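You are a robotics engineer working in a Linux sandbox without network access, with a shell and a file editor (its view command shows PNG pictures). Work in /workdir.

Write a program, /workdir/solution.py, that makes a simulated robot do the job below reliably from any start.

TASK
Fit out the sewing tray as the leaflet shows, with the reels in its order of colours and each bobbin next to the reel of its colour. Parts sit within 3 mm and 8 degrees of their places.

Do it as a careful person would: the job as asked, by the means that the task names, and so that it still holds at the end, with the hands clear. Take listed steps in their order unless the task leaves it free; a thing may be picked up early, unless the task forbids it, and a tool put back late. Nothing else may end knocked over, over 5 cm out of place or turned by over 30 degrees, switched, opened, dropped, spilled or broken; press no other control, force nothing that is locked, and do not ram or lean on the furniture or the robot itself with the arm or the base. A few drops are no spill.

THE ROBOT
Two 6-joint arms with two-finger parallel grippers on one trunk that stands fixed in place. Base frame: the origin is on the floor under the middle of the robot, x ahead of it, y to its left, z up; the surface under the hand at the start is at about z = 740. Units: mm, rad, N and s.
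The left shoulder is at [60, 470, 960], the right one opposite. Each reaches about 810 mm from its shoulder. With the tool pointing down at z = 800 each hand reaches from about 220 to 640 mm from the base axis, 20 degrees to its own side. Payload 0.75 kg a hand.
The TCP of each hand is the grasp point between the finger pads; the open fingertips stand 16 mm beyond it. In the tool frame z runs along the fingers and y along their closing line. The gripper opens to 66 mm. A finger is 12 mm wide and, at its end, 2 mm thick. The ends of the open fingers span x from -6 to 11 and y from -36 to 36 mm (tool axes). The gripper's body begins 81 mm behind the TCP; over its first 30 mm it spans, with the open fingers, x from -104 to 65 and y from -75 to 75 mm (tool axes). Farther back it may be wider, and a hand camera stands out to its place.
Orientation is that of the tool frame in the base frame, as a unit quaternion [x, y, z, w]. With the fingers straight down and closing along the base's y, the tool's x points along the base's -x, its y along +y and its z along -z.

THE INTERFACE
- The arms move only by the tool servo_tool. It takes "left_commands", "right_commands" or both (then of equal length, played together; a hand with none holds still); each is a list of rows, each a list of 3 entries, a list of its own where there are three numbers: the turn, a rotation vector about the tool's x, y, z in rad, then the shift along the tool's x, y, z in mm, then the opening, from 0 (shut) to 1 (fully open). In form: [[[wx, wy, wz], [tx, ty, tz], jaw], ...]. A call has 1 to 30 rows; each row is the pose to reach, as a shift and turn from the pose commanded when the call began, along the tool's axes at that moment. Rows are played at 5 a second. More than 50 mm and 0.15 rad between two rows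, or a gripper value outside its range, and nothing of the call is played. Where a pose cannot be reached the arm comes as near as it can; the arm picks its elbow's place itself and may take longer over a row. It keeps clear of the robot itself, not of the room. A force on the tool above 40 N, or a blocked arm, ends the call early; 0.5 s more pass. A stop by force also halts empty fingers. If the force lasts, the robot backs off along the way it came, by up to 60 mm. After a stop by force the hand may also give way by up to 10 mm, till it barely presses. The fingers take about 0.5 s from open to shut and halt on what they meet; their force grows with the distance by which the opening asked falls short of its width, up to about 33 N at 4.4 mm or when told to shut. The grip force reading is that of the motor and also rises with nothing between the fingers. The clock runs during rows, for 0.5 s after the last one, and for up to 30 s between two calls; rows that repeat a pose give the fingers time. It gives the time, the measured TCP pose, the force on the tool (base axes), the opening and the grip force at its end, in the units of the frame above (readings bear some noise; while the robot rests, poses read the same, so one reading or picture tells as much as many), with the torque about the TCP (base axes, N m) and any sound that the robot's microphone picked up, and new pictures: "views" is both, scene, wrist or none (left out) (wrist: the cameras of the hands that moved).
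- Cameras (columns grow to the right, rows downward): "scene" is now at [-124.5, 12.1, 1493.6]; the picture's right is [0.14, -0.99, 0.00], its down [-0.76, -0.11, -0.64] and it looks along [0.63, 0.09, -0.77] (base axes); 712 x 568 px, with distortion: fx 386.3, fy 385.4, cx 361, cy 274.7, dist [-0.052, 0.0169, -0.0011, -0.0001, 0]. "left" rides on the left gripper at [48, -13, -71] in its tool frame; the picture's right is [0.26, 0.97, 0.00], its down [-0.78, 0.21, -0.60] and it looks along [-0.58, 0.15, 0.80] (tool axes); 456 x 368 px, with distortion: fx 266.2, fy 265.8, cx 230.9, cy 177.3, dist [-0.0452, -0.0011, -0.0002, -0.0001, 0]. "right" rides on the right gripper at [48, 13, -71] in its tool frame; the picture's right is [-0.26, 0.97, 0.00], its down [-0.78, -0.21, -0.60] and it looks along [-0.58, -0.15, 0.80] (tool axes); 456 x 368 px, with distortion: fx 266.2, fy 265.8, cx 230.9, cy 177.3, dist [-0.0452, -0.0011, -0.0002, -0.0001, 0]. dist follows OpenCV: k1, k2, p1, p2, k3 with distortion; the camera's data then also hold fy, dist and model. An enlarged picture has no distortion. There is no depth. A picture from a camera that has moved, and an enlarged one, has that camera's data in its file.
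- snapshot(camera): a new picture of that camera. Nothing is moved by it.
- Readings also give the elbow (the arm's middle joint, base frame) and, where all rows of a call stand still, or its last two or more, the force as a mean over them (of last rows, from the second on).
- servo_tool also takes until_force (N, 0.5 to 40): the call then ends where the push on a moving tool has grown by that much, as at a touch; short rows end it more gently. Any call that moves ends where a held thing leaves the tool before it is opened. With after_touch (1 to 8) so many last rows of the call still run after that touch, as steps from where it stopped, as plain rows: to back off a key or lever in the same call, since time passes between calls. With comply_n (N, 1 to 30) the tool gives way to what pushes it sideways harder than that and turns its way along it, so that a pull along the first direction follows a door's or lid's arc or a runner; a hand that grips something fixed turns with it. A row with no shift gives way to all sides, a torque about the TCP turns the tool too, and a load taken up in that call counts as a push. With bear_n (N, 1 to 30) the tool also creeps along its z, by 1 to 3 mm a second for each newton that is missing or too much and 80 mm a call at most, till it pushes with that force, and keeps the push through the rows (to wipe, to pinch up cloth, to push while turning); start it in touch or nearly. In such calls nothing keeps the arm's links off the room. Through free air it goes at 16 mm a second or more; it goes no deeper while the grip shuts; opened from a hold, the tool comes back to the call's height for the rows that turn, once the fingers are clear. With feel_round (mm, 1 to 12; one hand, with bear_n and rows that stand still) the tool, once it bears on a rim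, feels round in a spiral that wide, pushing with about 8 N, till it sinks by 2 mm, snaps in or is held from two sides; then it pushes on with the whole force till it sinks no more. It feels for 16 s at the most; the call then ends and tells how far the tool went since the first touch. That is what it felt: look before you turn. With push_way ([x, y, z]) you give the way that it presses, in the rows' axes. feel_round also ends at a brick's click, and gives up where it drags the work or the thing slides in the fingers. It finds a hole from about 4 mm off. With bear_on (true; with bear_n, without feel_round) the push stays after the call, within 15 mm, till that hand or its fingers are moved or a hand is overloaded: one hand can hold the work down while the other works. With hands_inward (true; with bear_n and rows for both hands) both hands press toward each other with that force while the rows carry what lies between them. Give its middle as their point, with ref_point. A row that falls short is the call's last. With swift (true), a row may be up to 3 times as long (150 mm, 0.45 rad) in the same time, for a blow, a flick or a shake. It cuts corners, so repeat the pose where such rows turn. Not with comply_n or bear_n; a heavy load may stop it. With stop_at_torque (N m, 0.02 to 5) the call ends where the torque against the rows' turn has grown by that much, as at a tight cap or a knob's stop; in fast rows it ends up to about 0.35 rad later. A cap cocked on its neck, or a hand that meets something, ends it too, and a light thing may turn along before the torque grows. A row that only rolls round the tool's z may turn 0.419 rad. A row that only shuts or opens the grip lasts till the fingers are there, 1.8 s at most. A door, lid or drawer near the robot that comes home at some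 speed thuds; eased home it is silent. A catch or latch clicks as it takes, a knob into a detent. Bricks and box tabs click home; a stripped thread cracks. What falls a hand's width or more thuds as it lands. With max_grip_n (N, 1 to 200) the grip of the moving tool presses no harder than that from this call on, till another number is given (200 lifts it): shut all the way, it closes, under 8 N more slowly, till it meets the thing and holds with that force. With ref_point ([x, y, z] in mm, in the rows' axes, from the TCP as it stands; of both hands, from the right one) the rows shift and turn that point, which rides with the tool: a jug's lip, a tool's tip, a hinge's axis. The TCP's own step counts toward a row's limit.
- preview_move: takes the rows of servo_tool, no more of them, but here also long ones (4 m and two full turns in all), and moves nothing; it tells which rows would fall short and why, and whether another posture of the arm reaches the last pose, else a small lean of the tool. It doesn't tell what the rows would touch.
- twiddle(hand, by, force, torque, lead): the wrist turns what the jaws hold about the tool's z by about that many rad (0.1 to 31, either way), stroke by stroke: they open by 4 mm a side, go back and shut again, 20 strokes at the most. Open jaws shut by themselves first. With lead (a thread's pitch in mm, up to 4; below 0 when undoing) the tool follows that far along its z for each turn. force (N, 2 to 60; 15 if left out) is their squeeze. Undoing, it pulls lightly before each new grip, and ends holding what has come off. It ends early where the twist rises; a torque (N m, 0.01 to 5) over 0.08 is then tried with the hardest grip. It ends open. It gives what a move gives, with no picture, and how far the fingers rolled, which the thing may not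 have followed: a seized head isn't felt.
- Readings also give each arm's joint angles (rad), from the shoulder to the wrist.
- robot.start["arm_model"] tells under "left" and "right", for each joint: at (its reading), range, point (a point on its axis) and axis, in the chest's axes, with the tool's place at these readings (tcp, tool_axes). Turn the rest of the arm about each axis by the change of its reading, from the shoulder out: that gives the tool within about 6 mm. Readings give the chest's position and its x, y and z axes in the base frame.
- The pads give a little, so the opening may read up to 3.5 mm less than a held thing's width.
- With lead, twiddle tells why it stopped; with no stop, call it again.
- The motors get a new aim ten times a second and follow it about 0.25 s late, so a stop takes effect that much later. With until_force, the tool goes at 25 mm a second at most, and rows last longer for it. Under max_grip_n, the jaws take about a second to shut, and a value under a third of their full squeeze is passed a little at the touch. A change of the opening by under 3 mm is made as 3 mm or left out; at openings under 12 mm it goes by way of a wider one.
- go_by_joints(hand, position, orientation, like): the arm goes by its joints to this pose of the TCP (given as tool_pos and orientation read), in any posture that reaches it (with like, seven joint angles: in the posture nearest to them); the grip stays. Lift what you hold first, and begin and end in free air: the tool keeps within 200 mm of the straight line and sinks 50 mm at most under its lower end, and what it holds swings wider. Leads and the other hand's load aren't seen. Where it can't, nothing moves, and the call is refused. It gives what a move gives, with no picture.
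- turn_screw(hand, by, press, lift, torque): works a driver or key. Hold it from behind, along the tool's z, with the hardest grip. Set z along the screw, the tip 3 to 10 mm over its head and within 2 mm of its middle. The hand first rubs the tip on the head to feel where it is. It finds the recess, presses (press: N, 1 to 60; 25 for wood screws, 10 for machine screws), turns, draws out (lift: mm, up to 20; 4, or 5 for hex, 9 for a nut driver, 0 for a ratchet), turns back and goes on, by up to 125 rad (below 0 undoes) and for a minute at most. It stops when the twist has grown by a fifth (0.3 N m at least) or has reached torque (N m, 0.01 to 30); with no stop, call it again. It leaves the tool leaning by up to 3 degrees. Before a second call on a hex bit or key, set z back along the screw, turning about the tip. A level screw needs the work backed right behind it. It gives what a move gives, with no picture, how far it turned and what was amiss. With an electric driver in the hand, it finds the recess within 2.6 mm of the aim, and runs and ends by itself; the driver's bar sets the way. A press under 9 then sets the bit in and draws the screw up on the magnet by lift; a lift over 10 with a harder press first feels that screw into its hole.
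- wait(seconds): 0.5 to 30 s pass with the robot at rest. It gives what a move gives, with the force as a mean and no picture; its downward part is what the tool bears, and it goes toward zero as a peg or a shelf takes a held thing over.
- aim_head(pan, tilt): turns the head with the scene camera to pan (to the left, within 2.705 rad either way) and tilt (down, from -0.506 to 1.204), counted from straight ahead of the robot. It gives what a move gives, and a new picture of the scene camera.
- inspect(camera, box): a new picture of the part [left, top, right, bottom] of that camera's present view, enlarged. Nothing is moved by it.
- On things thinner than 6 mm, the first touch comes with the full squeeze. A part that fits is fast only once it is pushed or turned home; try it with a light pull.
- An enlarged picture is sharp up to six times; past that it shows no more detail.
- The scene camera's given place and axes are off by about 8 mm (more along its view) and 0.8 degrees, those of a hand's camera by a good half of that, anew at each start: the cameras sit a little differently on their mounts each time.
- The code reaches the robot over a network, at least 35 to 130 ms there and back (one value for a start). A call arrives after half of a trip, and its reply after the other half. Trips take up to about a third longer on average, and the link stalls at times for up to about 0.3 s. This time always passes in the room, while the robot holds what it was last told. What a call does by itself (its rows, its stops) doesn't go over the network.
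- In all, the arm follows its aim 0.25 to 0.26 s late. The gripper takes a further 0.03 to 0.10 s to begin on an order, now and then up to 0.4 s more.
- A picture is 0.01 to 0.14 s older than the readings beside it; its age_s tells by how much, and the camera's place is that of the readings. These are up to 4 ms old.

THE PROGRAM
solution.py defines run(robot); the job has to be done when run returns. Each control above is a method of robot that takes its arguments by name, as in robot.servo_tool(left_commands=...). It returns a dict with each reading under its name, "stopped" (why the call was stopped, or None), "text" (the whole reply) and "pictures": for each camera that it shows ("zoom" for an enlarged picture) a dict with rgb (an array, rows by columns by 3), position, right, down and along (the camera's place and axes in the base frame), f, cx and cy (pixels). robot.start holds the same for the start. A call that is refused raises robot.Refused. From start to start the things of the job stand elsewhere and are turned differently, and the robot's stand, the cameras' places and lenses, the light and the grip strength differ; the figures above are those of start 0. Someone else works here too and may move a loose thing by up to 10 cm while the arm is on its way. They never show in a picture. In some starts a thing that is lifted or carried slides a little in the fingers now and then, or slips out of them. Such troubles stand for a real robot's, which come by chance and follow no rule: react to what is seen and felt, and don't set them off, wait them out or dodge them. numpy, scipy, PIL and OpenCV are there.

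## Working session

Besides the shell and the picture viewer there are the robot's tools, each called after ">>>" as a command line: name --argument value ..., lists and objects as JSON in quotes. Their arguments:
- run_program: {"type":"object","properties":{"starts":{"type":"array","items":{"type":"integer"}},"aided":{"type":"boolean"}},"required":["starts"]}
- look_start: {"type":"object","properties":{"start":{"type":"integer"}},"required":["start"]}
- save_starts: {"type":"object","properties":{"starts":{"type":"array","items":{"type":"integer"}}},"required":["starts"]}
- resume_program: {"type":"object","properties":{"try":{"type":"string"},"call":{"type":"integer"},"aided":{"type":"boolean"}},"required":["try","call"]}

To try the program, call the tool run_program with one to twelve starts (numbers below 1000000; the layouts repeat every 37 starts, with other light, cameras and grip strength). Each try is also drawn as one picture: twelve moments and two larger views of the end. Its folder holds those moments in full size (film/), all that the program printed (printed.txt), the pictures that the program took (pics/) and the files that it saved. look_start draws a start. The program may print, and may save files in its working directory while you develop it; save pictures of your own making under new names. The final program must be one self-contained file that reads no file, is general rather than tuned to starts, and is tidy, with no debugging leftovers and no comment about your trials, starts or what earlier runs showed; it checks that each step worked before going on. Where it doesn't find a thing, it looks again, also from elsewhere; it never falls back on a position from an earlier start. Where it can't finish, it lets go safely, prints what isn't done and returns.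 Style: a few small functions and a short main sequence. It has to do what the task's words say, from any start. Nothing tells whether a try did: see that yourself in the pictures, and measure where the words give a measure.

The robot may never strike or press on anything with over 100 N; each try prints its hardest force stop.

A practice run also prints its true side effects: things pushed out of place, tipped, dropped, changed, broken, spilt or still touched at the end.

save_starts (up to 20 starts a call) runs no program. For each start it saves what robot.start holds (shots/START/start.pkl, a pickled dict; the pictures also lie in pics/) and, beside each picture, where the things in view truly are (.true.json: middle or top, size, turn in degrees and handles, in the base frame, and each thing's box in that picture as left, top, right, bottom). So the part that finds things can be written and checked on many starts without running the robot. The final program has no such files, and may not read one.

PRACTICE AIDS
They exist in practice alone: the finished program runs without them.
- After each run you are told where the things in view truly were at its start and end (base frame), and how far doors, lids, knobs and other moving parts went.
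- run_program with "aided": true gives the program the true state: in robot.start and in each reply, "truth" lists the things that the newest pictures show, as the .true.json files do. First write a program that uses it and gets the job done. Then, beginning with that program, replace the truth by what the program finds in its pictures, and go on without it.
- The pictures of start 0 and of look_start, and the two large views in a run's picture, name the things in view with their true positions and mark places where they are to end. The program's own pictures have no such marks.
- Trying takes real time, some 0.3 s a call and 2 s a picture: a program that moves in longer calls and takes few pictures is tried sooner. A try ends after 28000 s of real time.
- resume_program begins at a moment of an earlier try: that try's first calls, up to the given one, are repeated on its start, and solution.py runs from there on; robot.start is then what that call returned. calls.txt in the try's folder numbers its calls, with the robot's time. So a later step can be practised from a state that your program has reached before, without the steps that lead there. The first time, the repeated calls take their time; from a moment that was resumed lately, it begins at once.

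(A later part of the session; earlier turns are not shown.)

View /workdir/runs/004_start0/film.png

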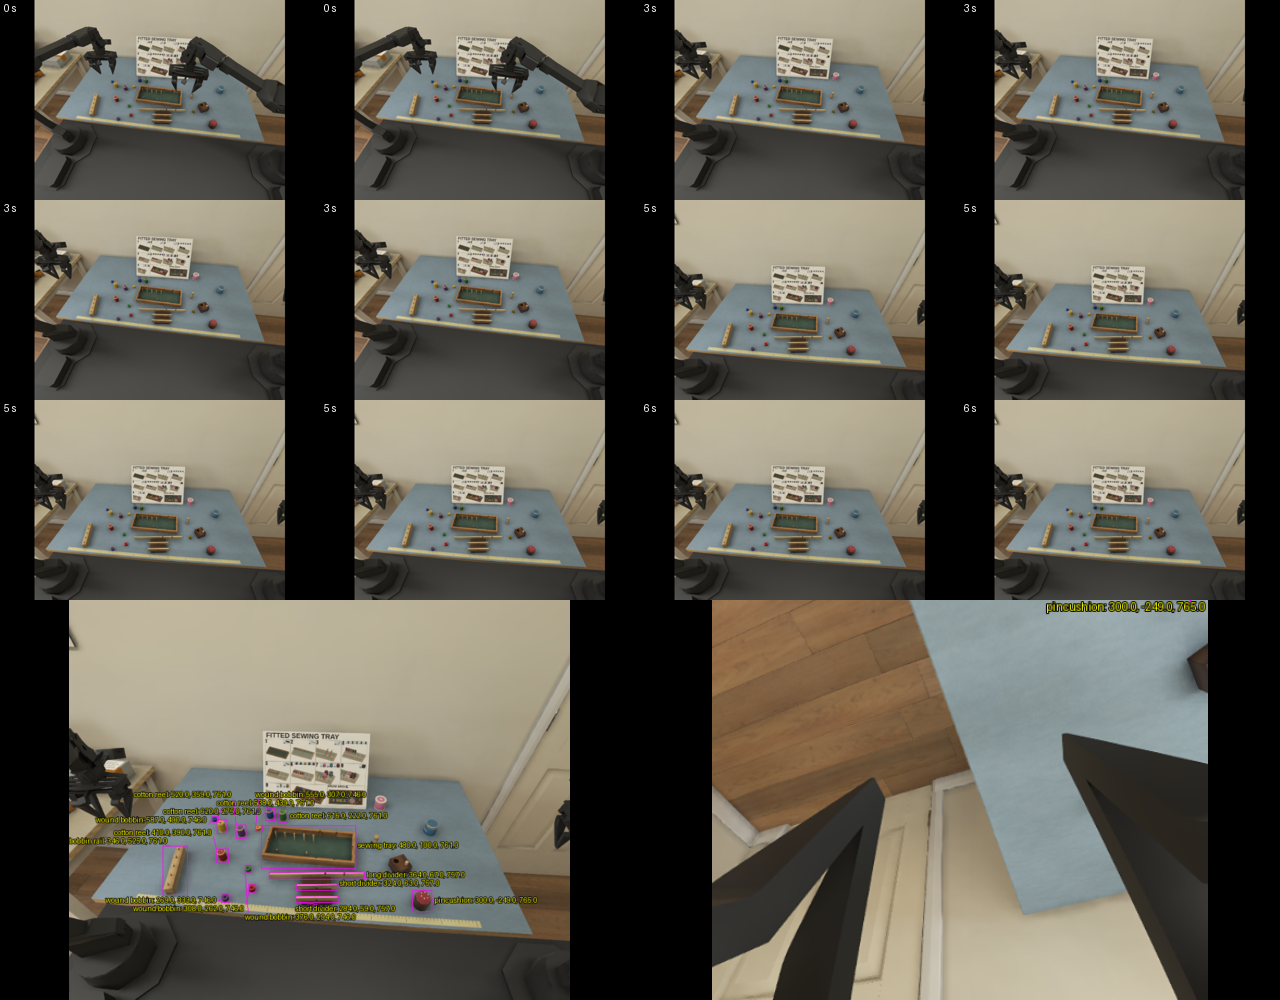

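View /workdir/runs/004_start0/pics/003_zoom.png

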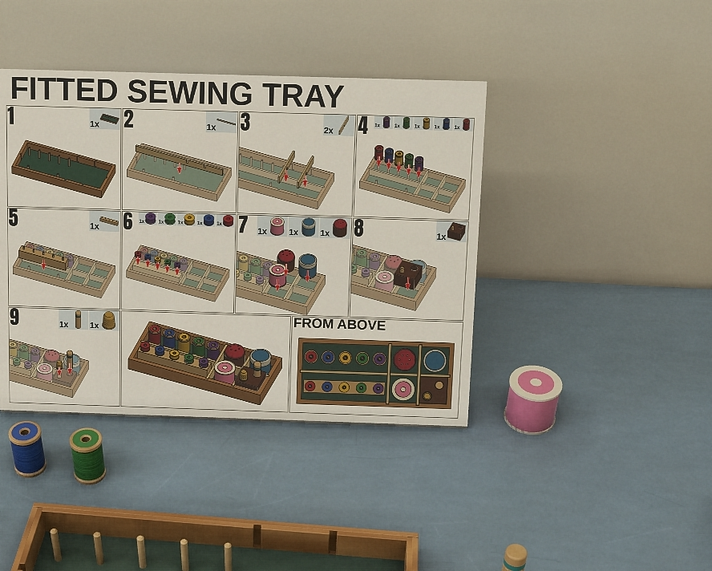

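View /workdir/runs/004_start0/pics/008_zoom.png

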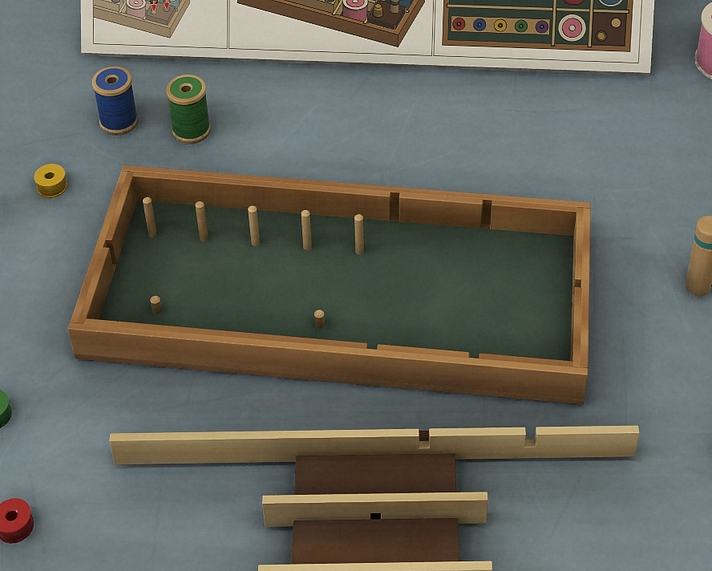

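View /workdir/runs/004_start0/pics/006_zoom.png

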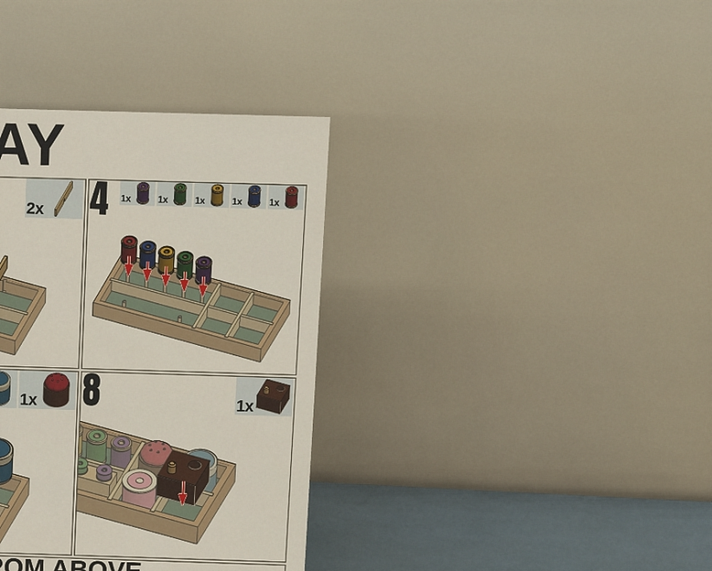

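View /workdir/runs/004_start0/pics/004_zoom.png

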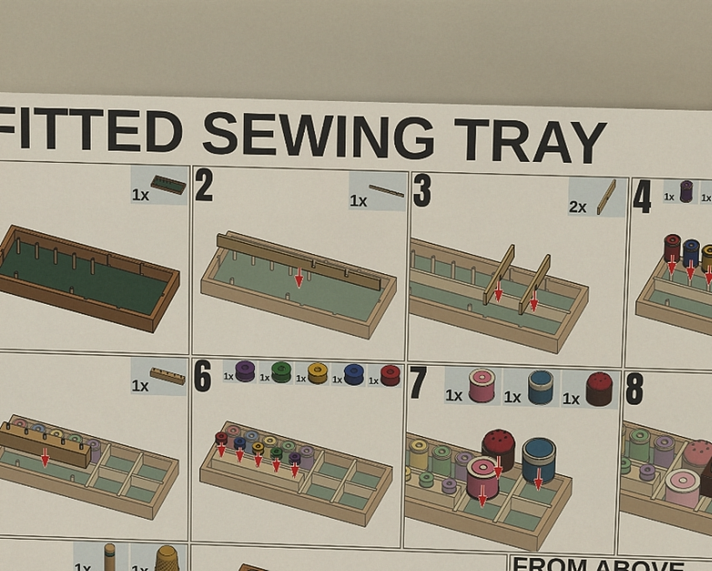

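View /workdir/runs/004_start0/pics/005_zoom.png

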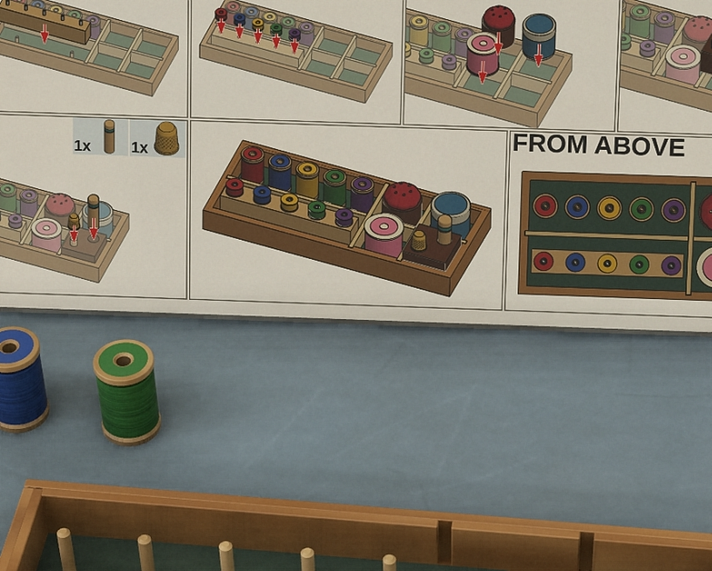

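View /workdir/runs/004_start0/pics/007_zoom.png

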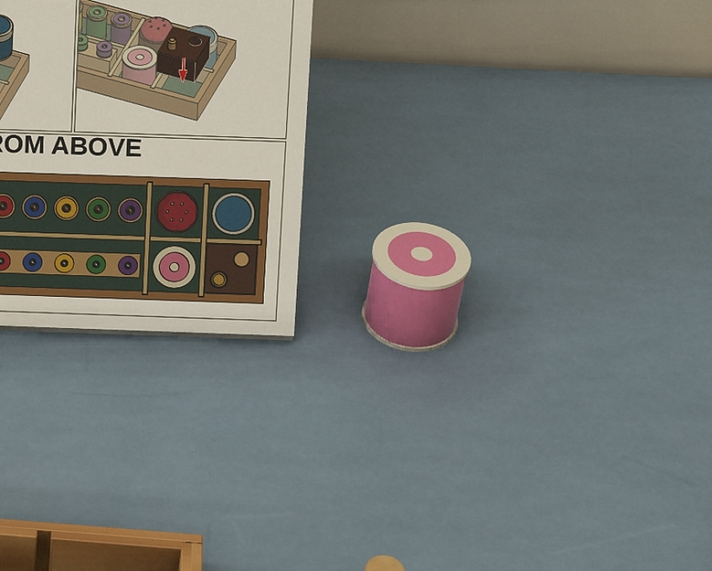

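View /workdir/runs/004_start0/pics/009_zoom.png

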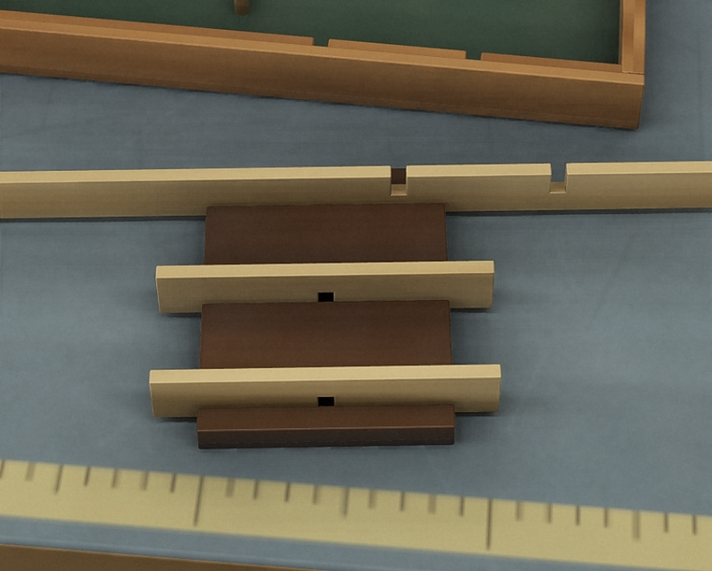

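View /workdir/runs/004_start0/pics/010_zoom.png

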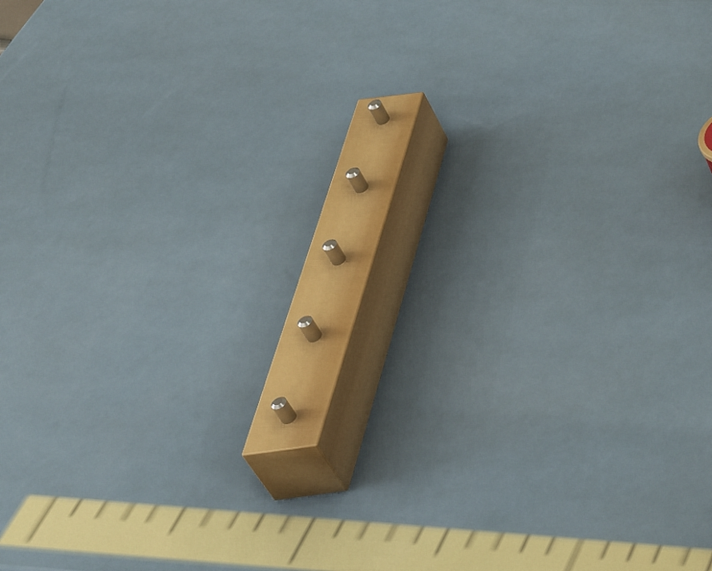

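View /workdir/runs/004_start0/pics/011_zoom.png

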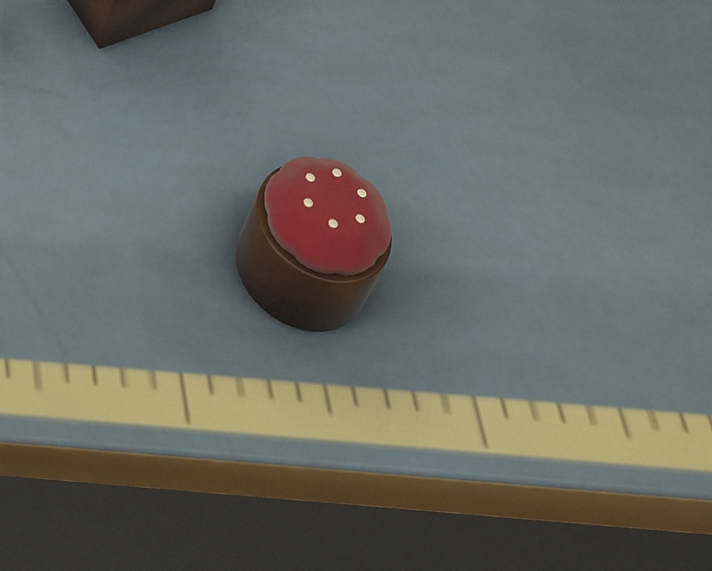

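View /workdir/runs/004_start0/pics/013_zoom.png

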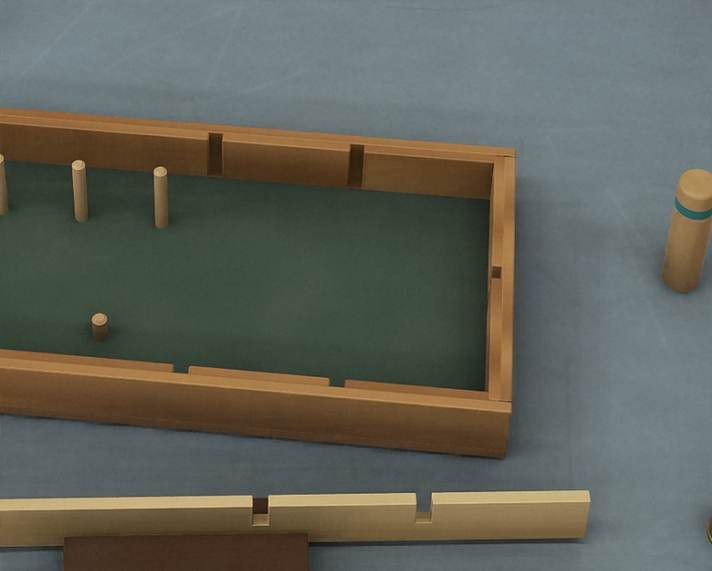

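```bash
cd /workdir; python3 - <<'EOF'
import json,numpy as np
from PIL import Image
for s in range(37):
    t=json.load(open(f'shots/{s}/pics/000_scene.true.json'))['things']
    o=[]
    for x in t:
        if x['name'] in('cotton reel','wound bobbin','short divider'): continue
        o.append(f"{x['name'][:8]} {x['centre'][0]:.0f},{x['centre'][1]:.0f},{x['yaw']:.0f}")
    r=np.array([x['centre'] for x in t if x['name'] in('cotton reel','wound bobbin')])
    print(s,len(t),' | '.join(o), r[:,:2].min(0),r[:,:2].max(0))
names={}
import glob
for f in glob.glob('shots/*/pics/*.true.json'):
    for x in json.load(open(f))['things']:
        names.setdefault(x['name'],set()).add(tuple(x['size'])+tuple(x['foot_top_z']))
print(names)
EOF
```

```text
0 16 sewing t 480,100,-91 | long div 364,67,-84 | bobbin r 346,525,-167 | pincushi 300,-249,45 [269. 222.] [620. 490.]
1 16 sewing t 485,-60,-94 | long div 365,69,-97 | bobbin r 451,510,21 | pincushi 630,-87,-100 [305. 148.] [664. 348.]
2 16 sewing t 556,-110,-86 | long div 382,-166,-77 | bobbin r 322,148,-100 | pincushi 291,-518,-129 [385.  85.] [638. 319.]
3 16 sewing t 600,-62,-86 | long div 444,15,-80 | bobbin r 347,175,-115 | pincushi 500,-303,-56 [349. 140.] [730. 384.]
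4 16 sewing t 549,20,-94 | long div 367,110,-88 | bobbin r 320,325,-96 | pincushi 576,-219,-142 [415. 193.] [741. 478.]
5 16 sewing t 544,-21,-69 | long div 381,3,-86 | bobbin r 282,170,85 | pincushi 400,-366,-88 [298. 175.] [729. 383.]
6 16 sewing t 589,-51,-95 | long div 398,-104,-82 | bobbin r 331,155,64 | pincushi 453,-448,-163 [414. -43.] [687. 369.]
7 16 sewing t 556,46,-85 | long div 399,36,-97 | bobbin r 351,280,112 | pincushi 591,-211,-110 [461. 259.] [734. 463.]
8 16 sewing t 543,-109,-83 | long div 406,-188,-95 | bobbin r 322,22,-89 | pincushi 512,-405,86 [352.  79.] [654. 427.]
9 16 sewing t 534,-119,-72 | long div 359,-107,-75 | bobbin r 301,269,-98 | pincushi 601,-369,-84 [353.  85.] [613. 391.]
10 16 sewing t 527,-26,-93 | long div 373,81,-88 | bobbin r 332,417,-78 | pincushi 389,-280,-22 [298. 171.] [671. 436.]
11 16 sewing t 530,-68,108 | long div 384,30,-85 | bobbin r 482,387,177 | pincushi 359,-451,-155 [302. 155.] [680. 357.]
12 16 sewing t 567,-158,-87 | long div 418,-99,-109 | bobbin r 465,367,15 | pincushi 683,-140,172 [323.  53.] [636. 265.]
13 16 sewing t 563,37,-90 | long div 430,50,-90 | bobbin r 371,300,-87 | pincushi 684,90,-10 [481. 245.] [685. 472.]
14 16 sewing t 517,-110,107 | long div 376,-132,-90 | bobbin r 342,110,-10 | pincushi 363,-332,-164 [326.  90.] [615. 355.]
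15 16 sewing t 515,50,-90 | long div 351,12,-83 | bobbin r 304,408,84 | pincushi 676,-311,-119 [400. 228.] [680. 437.]
16 16 sewing t 575,-149,-109 | long div 405,-79,-89 | bobbin r 333,88,65 | pincushi 662,-441,82 [416.  47.] [641. 369.]
17 16 sewing t 560,87,-100 | long div 400,96,-104 | bobbin r 379,480,-73 | pincushi 363,-149,-23 [394. 197.] [693. 564.]
18 16 sewing t 526,-19,-91 | long div 364,-66,-84 | bobbin r 304,191,-95 | pincushi 452,-465,36 [313. 128.] [649. 369.]
19 16 sewing t 527,18,-90 | long div 374,-34,-110 | bobbin r 329,203,-116 | pincushi 365,-299,-93 [377. 175.] [646. 398.]
20 16 sewing t 491,24,-89 | long div 388,43,-90 | bobbin r 320,358,-106 | pincushi 583,-293,123 [322.  78.] [703. 408.]
21 16 sewing t 599,-44,-76 | long div 425,-61,-79 | bobbin r 328,279,-95 | pincushi 677,-308,103 [432. 125.] [723. 341.]
22 16 sewing t 527,-80,-91 | long div 418,-9,-87 | bobbin r 342,188,82 | pincushi 454,-326,-133 [421. 115.] [681. 373.]
23 16 sewing t 570,-115,-84 | long div 438,-120,-80 | bobbin r 347,121,-124 | pincushi 537,-582,63 [431. 110.] [667. 412.]
24 16 sewing t 558,8,-91 | long div 408,-91,-91 | bobbin r 283,228,-93 | pincushi 637,-363,29 [379. 152.] [670. 462.]
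25 16 sewing t 523,95,-86 | long div 380,174,-89 | bobbin r 311,375,104 | pincushi 533,-216,60 [414. 281.] [629. 516.]
26 16 sewing t 558,-34,-91 | long div 404,3,-98 | bobbin r 332,269,-94 | pincushi 470,-297,82 [334.  96.] [691. 344.]
27 16 sewing t 509,-22,103 | long div 376,-13,-92 | bobbin r 372,330,166 | pincushi 496,-540,142 [281.  95.] [682. 428.]
28 16 sewing t 566,-5,-96 | long div 439,-8,-96 | bobbin r 375,368,-92 | pincushi 534,-254,9 [317. 209.] [720. 426.]
29 16 sewing t 508,-2,-85 | long div 397,64,-87 | bobbin r 311,306,-105 | pincushi 378,-393,-122 [424. 109.] [719. 407.]
30 16 sewing t 488,-113,-86 | long div 359,-117,-97 | bobbin r 554,371,-161 | pincushi 308,-490,-18 [363.  72.] [629. 307.]
31 16 sewing t 515,-100,-90 | long div 372,-45,-94 | bobbin r 472,380,-38 | pincushi 320,-398,-97 [327.  53.] [664. 279.]
32 16 sewing t 510,-23,-92 | long div 377,39,-104 | bobbin r 327,314,76 | pincushi 405,-273,48 [389.  42.] [632. 415.]
33 16 sewing t 522,112,-91 | long div 394,106,-85 | bobbin r 245,270,90 | pincushi 608,-138,-142 [345.  76.] [756. 505.]
34 16 sewing t 538,34,-92 | long div 373,4,-87 | bobbin r 324,173,92 | pincushi 544,-255,-13 [261. 166.] [649. 467.]
35 16 sewing t 532,-25,-91 | long div 385,-20,-89 | bobbin r 343,231,82 | pincushi 733,-246,93 [289. 157.] [656. 412.]
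36 16 sewing t 539,-138,72 | long div 389,-67,-87 | bobbin r 307,95,92 | pincushi 605,-500,-72 [331.  61.] [604. 318.]
{'sewing tray': {(308.0, 133.0, 42.0, 740.0, 782.0)}, 'long divider': {(297.0, 5.0, 24.0, 745.0, 769.0)}, 'short divider': {(122.0, 5.0, 24.0, 745.0, 769.0)}, 'bobbin rail': {(162.0, 26.0, 43.0, 740.0, 783.0)}, 'cotton reel': {(27.0, 27.0, 42.0, 740.0, 782.0)}, 'wound bobbin': {(20.0, 20.0, 12.0, 740.0, 752.0)}, 'pincushion': {(46.0, 46.0, 51.0, 740.0, 791.0)}}
```

```bash
cd /workdir; mkdir -p v; python3 - <<'EOF'
import json,numpy as np,pickle
from PIL import Image,ImageDraw
for k in range(3):
    W=Image.new('RGB',(520*3,300*4))
    for i in range(12):
        s=k*12+i
        d=pickle.load(open(f'shots/{s}/start.pkl','rb'))
        im=Image.fromarray(d['pictures']['scene']['rgb']).crop((100,80,620,380))
        ImageDraw.Draw(im).text((5,5),str(s),fill='red')
        W.paste(im,(520*(i%3),300*(i//3)))
    W.save(f'v/m{k}.png')
for s in range(37):
    d=pickle.load(open(f'shots/{s}/start.pkl','rb'))
    p=d['pictures']
    print(s,d['left_tool_pos'],d['right_tool_pos'],d['head pan, tilt'],p['scene']['position'],p['scene']['f'],p['scene']['rgb'].shape,p['left']['f'],p['left']['rgb'].shape,d['chest position'])
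EOF
```

```text
0 [384.1, 366.0, 1033.3] [287.3, -37.9, 1061.5] [0.145, 0.88] [-124.5   12.1 1493.6] 386.3 (568, 712, 3) 266.2 (368, 456, 3) [-0.1, 0.0, 960.0]
1 [399.5, 207.8, 1001.2] [333.8, -117.0, 1051.4] [0.07, 0.958] [-129.1    5.5 1487.1] 353.4 (568, 712, 3) 266.2 (368, 456, 3) [-0.1, -0.1, 959.8]
2 [342.0, 92.7, 1042.8] [426.0, -232.9, 1001.9] [-0.288, 0.846] [-125.2  -24.3 1496.4] 353.6 (568, 712, 3) 266.2 (368, 456, 3) [0.0, 0.1, 960.0]
3 [333.1, 120.5, 988.1] [382.1, -233.7, 1055.7] [-0.19, 0.953] [-129.9  -14.8 1487.5] 305.0 (568, 712, 3) 266.2 (368, 456, 3) [-0.1, 0.0, 960.1]
4 [402.4, 315.3, 997.4] [288.2, -31.2, 1046.7] [0.021, 0.929] [-126.8    1.7 1489.5] 357.0 (568, 712, 3) 266.2 (368, 456, 3) [-0.0, -0.1, 960.0]
5 [356.8, 217.5, 1006.1] [277.0, -86.3, 1057.9] [-0.103, 0.817] [-120.4   -9.  1498.9] 350.4 (568, 712, 3) 266.2 (368, 456, 3) [-0.0, 0.2, 960.2]
6 [278.7, 81.3, 1057.1] [393.1, -215.7, 984.6] [0.028, 0.99] [-131.     2.1 1484.7] 361.7 (568, 712, 3) 266.2 (368, 456, 3) [-0.2, 0.0, 960.2]
7 [364.8, 205.1, 1001.9] [346.6, -72.6, 1027.6] [-0.072, 0.745] [-116.5   -6.5 1505.3] 331.8 (568, 712, 3) 266.2 (368, 456, 3) [-0.1, -0.1, 960.1]
8 [339.2, 100.7, 976.4] [350.1, -229.4, 1024.3] [-0.061, 1.045] [-135.    -4.4 1480.7] 391.6 (568, 712, 3) 266.2 (368, 456, 3) [0.1, -0.1, 960.0]
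9 [331.0, 126.4, 986.3] [326.7, -136.3, 1032.3] [-0.178, 1.004] [-133.2  -13.3 1483.7] 352.6 (568, 712, 3) 266.2 (368, 456, 3) [0.0, -0.0, 960.0]
10 [412.8, 306.9, 1037.6] [281.8, -67.6, 1060.2] [0.033, 1.004] [-132.     2.5 1483.8] 354.0 (568, 712, 3) 266.2 (368, 456, 3) [0.0, 0.0, 959.9]
11 [307.2, 176.8, 1061.9] [387.2, -158.9, 980.7] [0.086, 0.935] [-127.5    6.9 1489. ] 289.6 (568, 712, 3) 266.2 (368, 456, 3) [-0.0, 0.0, 960.1]
12 [328.9, 131.4, 1010.5] [409.8, -267.3, 989.5] [0.023, 0.974] [-129.8    1.7 1486. ] 336.2 (568, 712, 3) 266.2 (368, 456, 3) [-0.0, -0.1, 960.0]
13 [344.7, 237.4, 1041.2] [279.0, -77.6, 1083.2] [-0.052, 0.834] [-121.1   -4.5 1497.3] 397.1 (568, 712, 3) 266.2 (368, 456, 3) [-0.2, 0.2, 959.9]
14 [280.8, 73.0, 1077.7] [341.2, -242.2, 1078.2] [-0.279, 0.791] [-122.   -24.5 1501.1] 292.9 (568, 712, 3) 266.2 (368, 456, 3) [-0.0, 0.1, 959.8]
15 [366.0, 203.6, 1039.5] [279.6, -78.0, 1075.9] [0.091, 0.995] [-131.5    6.9 1484.4] 383.5 (568, 712, 3) 266.2 (368, 456, 3) [0.0, 0.2, 959.9]
16 [287.8, 38.0, 1068.6] [444.0, -271.6, 982.3] [-0.183, 1.023] [-134.5  -13.5 1482.3] 361.7 (568, 712, 3) 266.2 (368, 456, 3) [0.0, 0.1, 960.0]
17 [418.7, 284.2, 993.4] [348.4, -62.1, 992.4] [-0.007, 1.025] [-1.3340e+02 -5.0000e-01  1.4822e+03] 303.1 (568, 712, 3) 266.2 (368, 456, 3) [-0.0, -0.0, 960.0]
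18 [326.8, 135.6, 1024.0] [331.5, -124.9, 1053.0] [-0.023, 0.784] [-118.3   -2.  1501.8] 355.7 (568, 712, 3) 266.2 (368, 456, 3) [-0.1, -0.1, 959.9]
19 [386.3, 222.3, 994.5] [322.9, -146.0, 1065.6] [-0.086, 0.829] [-121.    -7.3 1497.8] 330.4 (568, 712, 3) 266.2 (368, 456, 3) [0.0, 0.0, 960.1]
20 [418.2, 385.5, 1042.1] [284.7, -54.7, 1034.2] [0.094, 0.918] [-126.5    7.5 1490.3] 305.7 (568, 712, 3) 266.2 (368, 456, 3) [-0.1, -0.1, 960.2]
21 [410.8, 222.1, 996.6] [320.0, -151.4, 1047.4] [-0.236, 1.091] [-138.9  -16.3 1474.5] 301.8 (568, 712, 3) 266.2 (368, 456, 3) [-0.1, 0.2, 959.8]
22 [344.5, 82.5, 1012.7] [366.6, -201.0, 993.8] [-0.07, 0.757] [-117.1   -6.3 1504.1] 351.7 (568, 712, 3) 266.2 (368, 456, 3) [-0.2, -0.1, 960.0]
23 [345.9, 77.5, 1039.4] [320.2, -152.0, 1063.9] [0.073, 0.925] [-126.8    5.9 1489.8] 301.5 (568, 712, 3) 266.2 (368, 456, 3) [-0.1, -0.1, 960.2]
24 [392.9, 242.1, 978.6] [338.1, -104.3, 1018.9] [-0.066, 0.723] [-115.3   -6.2 1507.3] 307.3 (568, 712, 3) 266.2 (368, 456, 3) [-0.1, -0.1, 959.9]
25 [349.3, 376.2, 1077.6] [352.9, -29.5, 994.1] [0.295, 0.951] [-131.7   22.8 1487.7] 368.0 (568, 712, 3) 266.2 (368, 456, 3) [0.0, -0.0, 960.1]
26 [321.6, 148.3, 1038.1] [323.4, -143.9, 1025.6] [-0.201, 0.799] [-120.8  -17.5 1500.5] 291.2 (568, 712, 3) 266.2 (368, 456, 3) [0.1, -0.1, 959.8]
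27 [310.1, 171.3, 1054.2] [329.2, -129.8, 1048.1] [-0.12, 0.951] [-128.9   -9.6 1487.8] 346.4 (568, 712, 3) 266.2 (368, 456, 3) [-0.1, -0.0, 960.1]
28 [360.0, 213.4, 1042.8] [338.4, -103.9, 991.5] [-0.066, 0.976] [-130.1   -5.2 1485.8] 363.6 (568, 712, 3) 266.2 (368, 456, 3) [0.1, -0.1, 959.9]
29 [335.3, 250.3, 1056.9] [339.5, -99.9, 1010.6] [-0.127, 0.84] [-121.9  -10.9 1497. ] 345.0 (568, 712, 3) 266.2 (368, 456, 3) [-0.0, -0.1, 960.0]
30 [339.6, 101.2, 1016.0] [316.1, -159.1, 1058.5] [-0.106, 1.065] [-136.8   -7.4 1479.3] 385.7 (568, 712, 3) 266.2 (368, 456, 3) [0.0, 0.2, 960.0]
31 [386.4, 161.0, 956.9] [331.9, -123.2, 1041.3] [-0.091, 0.908] [-125.8   -7.4 1491.2] 301.0 (568, 712, 3) 266.2 (368, 456, 3) [-0.2, -0.0, 959.9]
32 [377.8, 178.7, 987.4] [276.3, -87.8, 1052.7] [0.138, 0.833] [-121.7   11.8 1497.5] 398.4 (568, 712, 3) 266.2 (368, 456, 3) [0.0, -0.0, 959.7]
33 [450.9, 372.1, 982.4] [346.2, -75.0, 1029.7] [-0.01, 0.97] [-1.2950e+02 -8.0000e-01  1.4862e+03] 347.0 (568, 712, 3) 266.2 (368, 456, 3) [-0.2, -0.0, 960.0]
34 [347.7, 233.4, 1087.1] [339.1, -100.4, 984.5] [-0.031, 0.929] [-126.8   -2.5 1489.6] 339.9 (568, 712, 3) 266.2 (368, 456, 3) [0.0, -0.2, 960.0]
35 [364.9, 204.6, 1020.6] [273.1, -97.2, 1072.0] [-0.056, 0.796] [-118.9   -5.  1500.7] 292.5 (568, 712, 3) 266.2 (368, 456, 3) [0.3, 0.0, 959.9]
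36 [348.9, 58.6, 1005.1] [339.1, -244.9, 1039.7] [-0.117, 0.89] [-124.9   -9.8 1492.7] 333.7 (568, 712, 3) 266.2 (368, 456, 3) [-0.1, -0.2, 959.9]
```

View /workdir/v/m0.png

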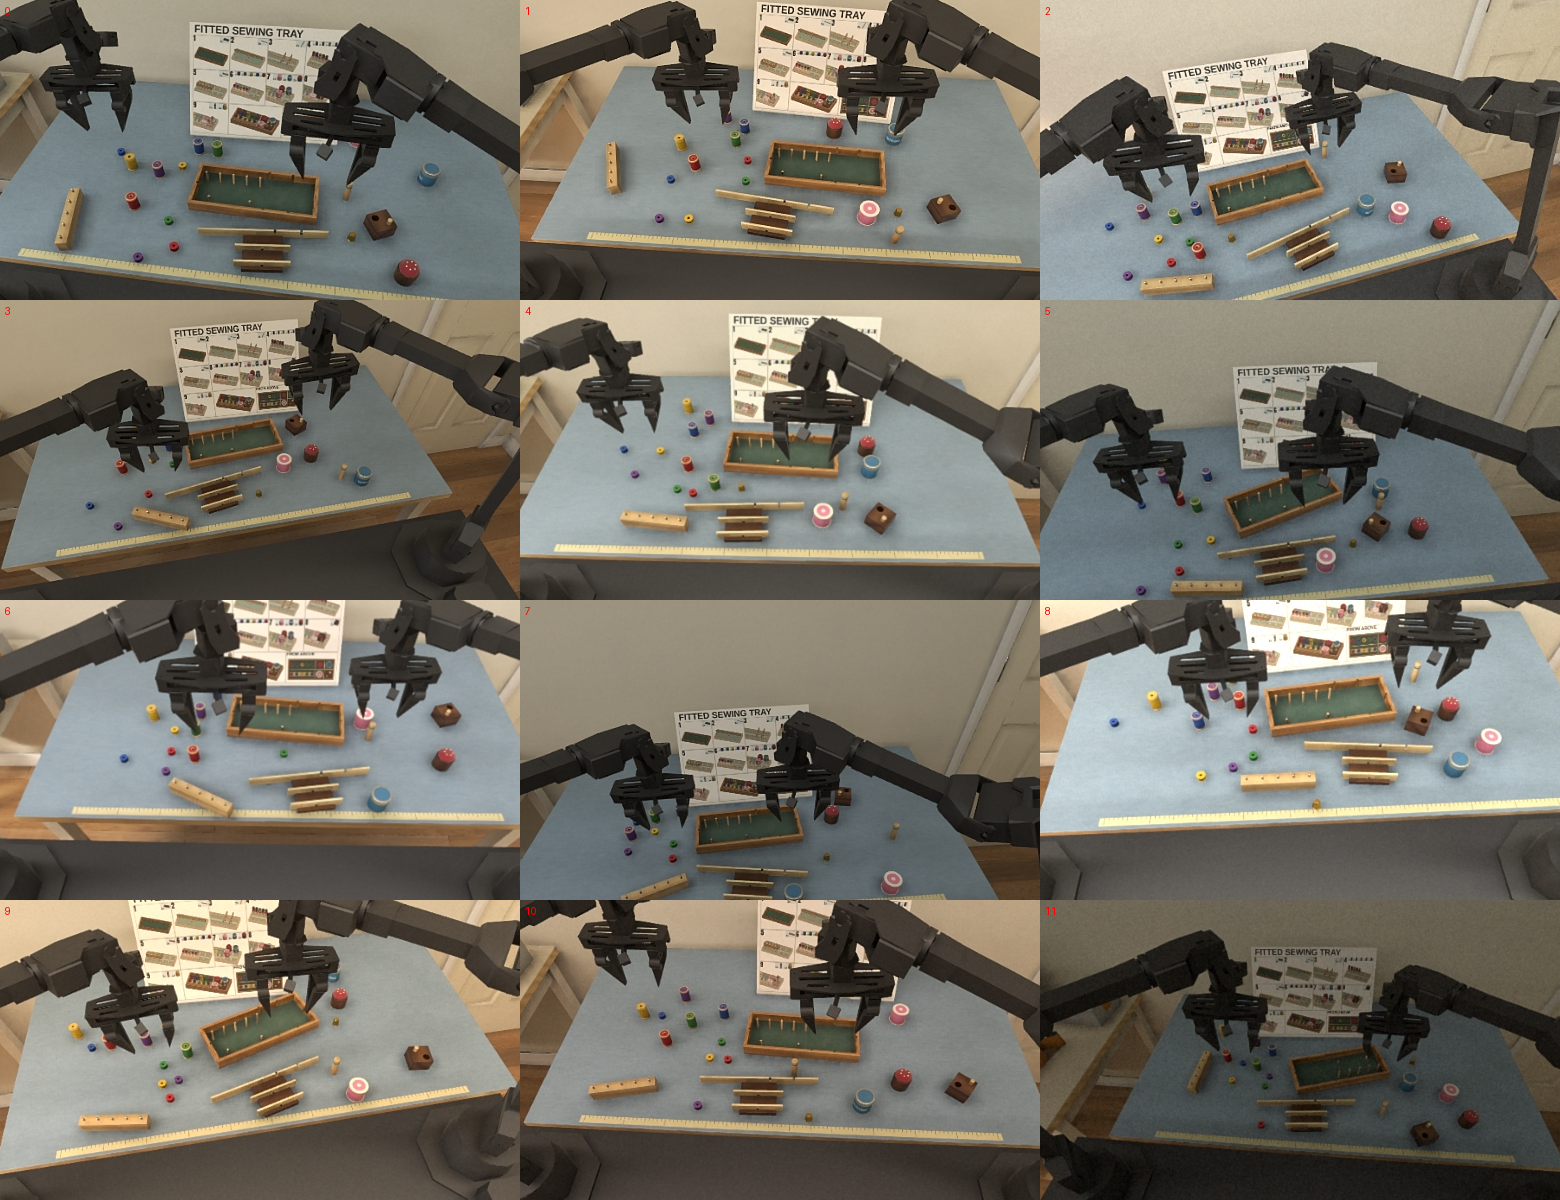

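View /workdir/v/m1.png

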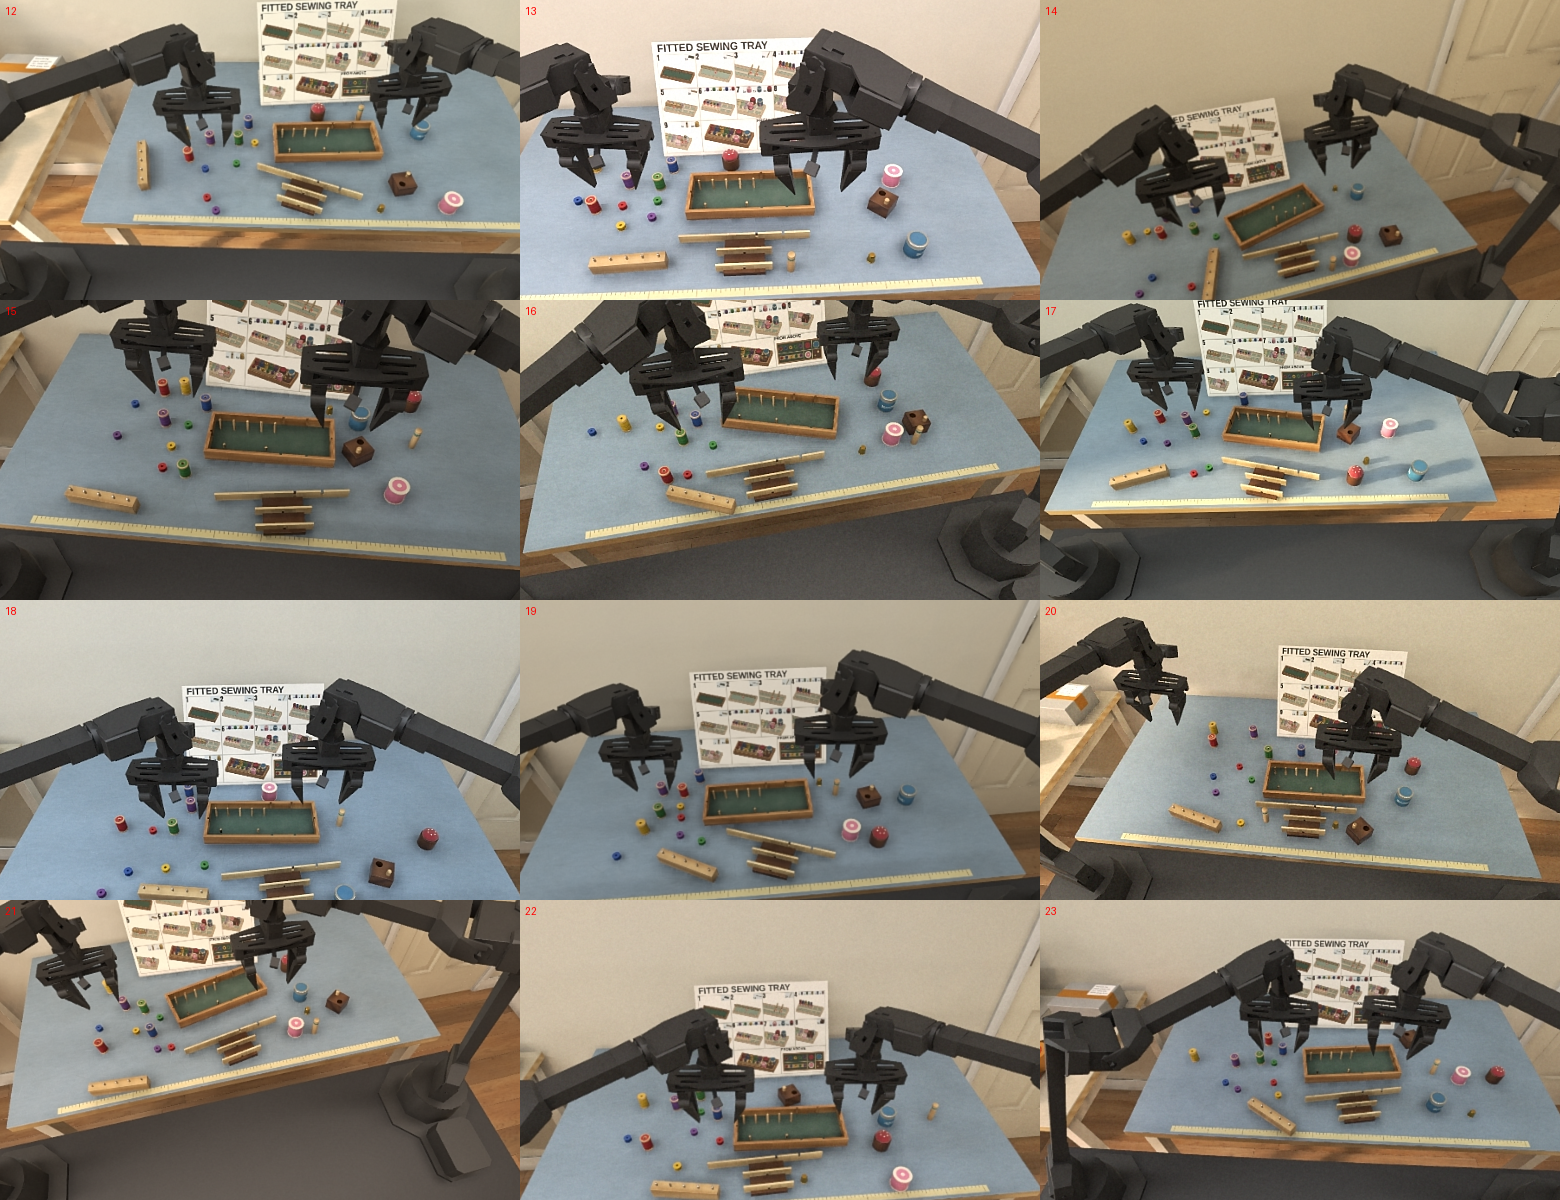

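```bash
cd /workdir; cat > solution.py <<'EOF'
import numpy as np
from scipy.spatial.transform import Rotation as R
def run(robot):
    s=robot.start
    def rows(hand,s,p):
        p0=np.array(s[hand+'_tool_pos']); R0=R.from_quat(s[hand+'_orientation'])
        d=R0.inv().apply(np.array(p)-p0)
        return [[[0,0,0],list(d*(i+1)/14),1] for i in range(14)]
    r=robot.servo_tool(left_commands=rows('left',s,[300,560,1050]),right_commands=rows('right',s,[300,-560,1050]))
    r=robot.aim_head(pan=0.0,tilt=0.8)
    p=r['pictures']['scene']
    F=1400
    z=F/p['f']; w=712/z; h=568/z
    for dv in (-0.5,0.5):
        for du in (-1,0,1):
            u=p['cx']+du*(w-8); v=p['cy']+dv*(h-8)+0.04*p['f']
            robot.inspect(camera='scene',box=[int(u-w/2),int(v-h/2),int(u+w/2),int(v+h/2)])
EOF
```

```text
(no output)
```

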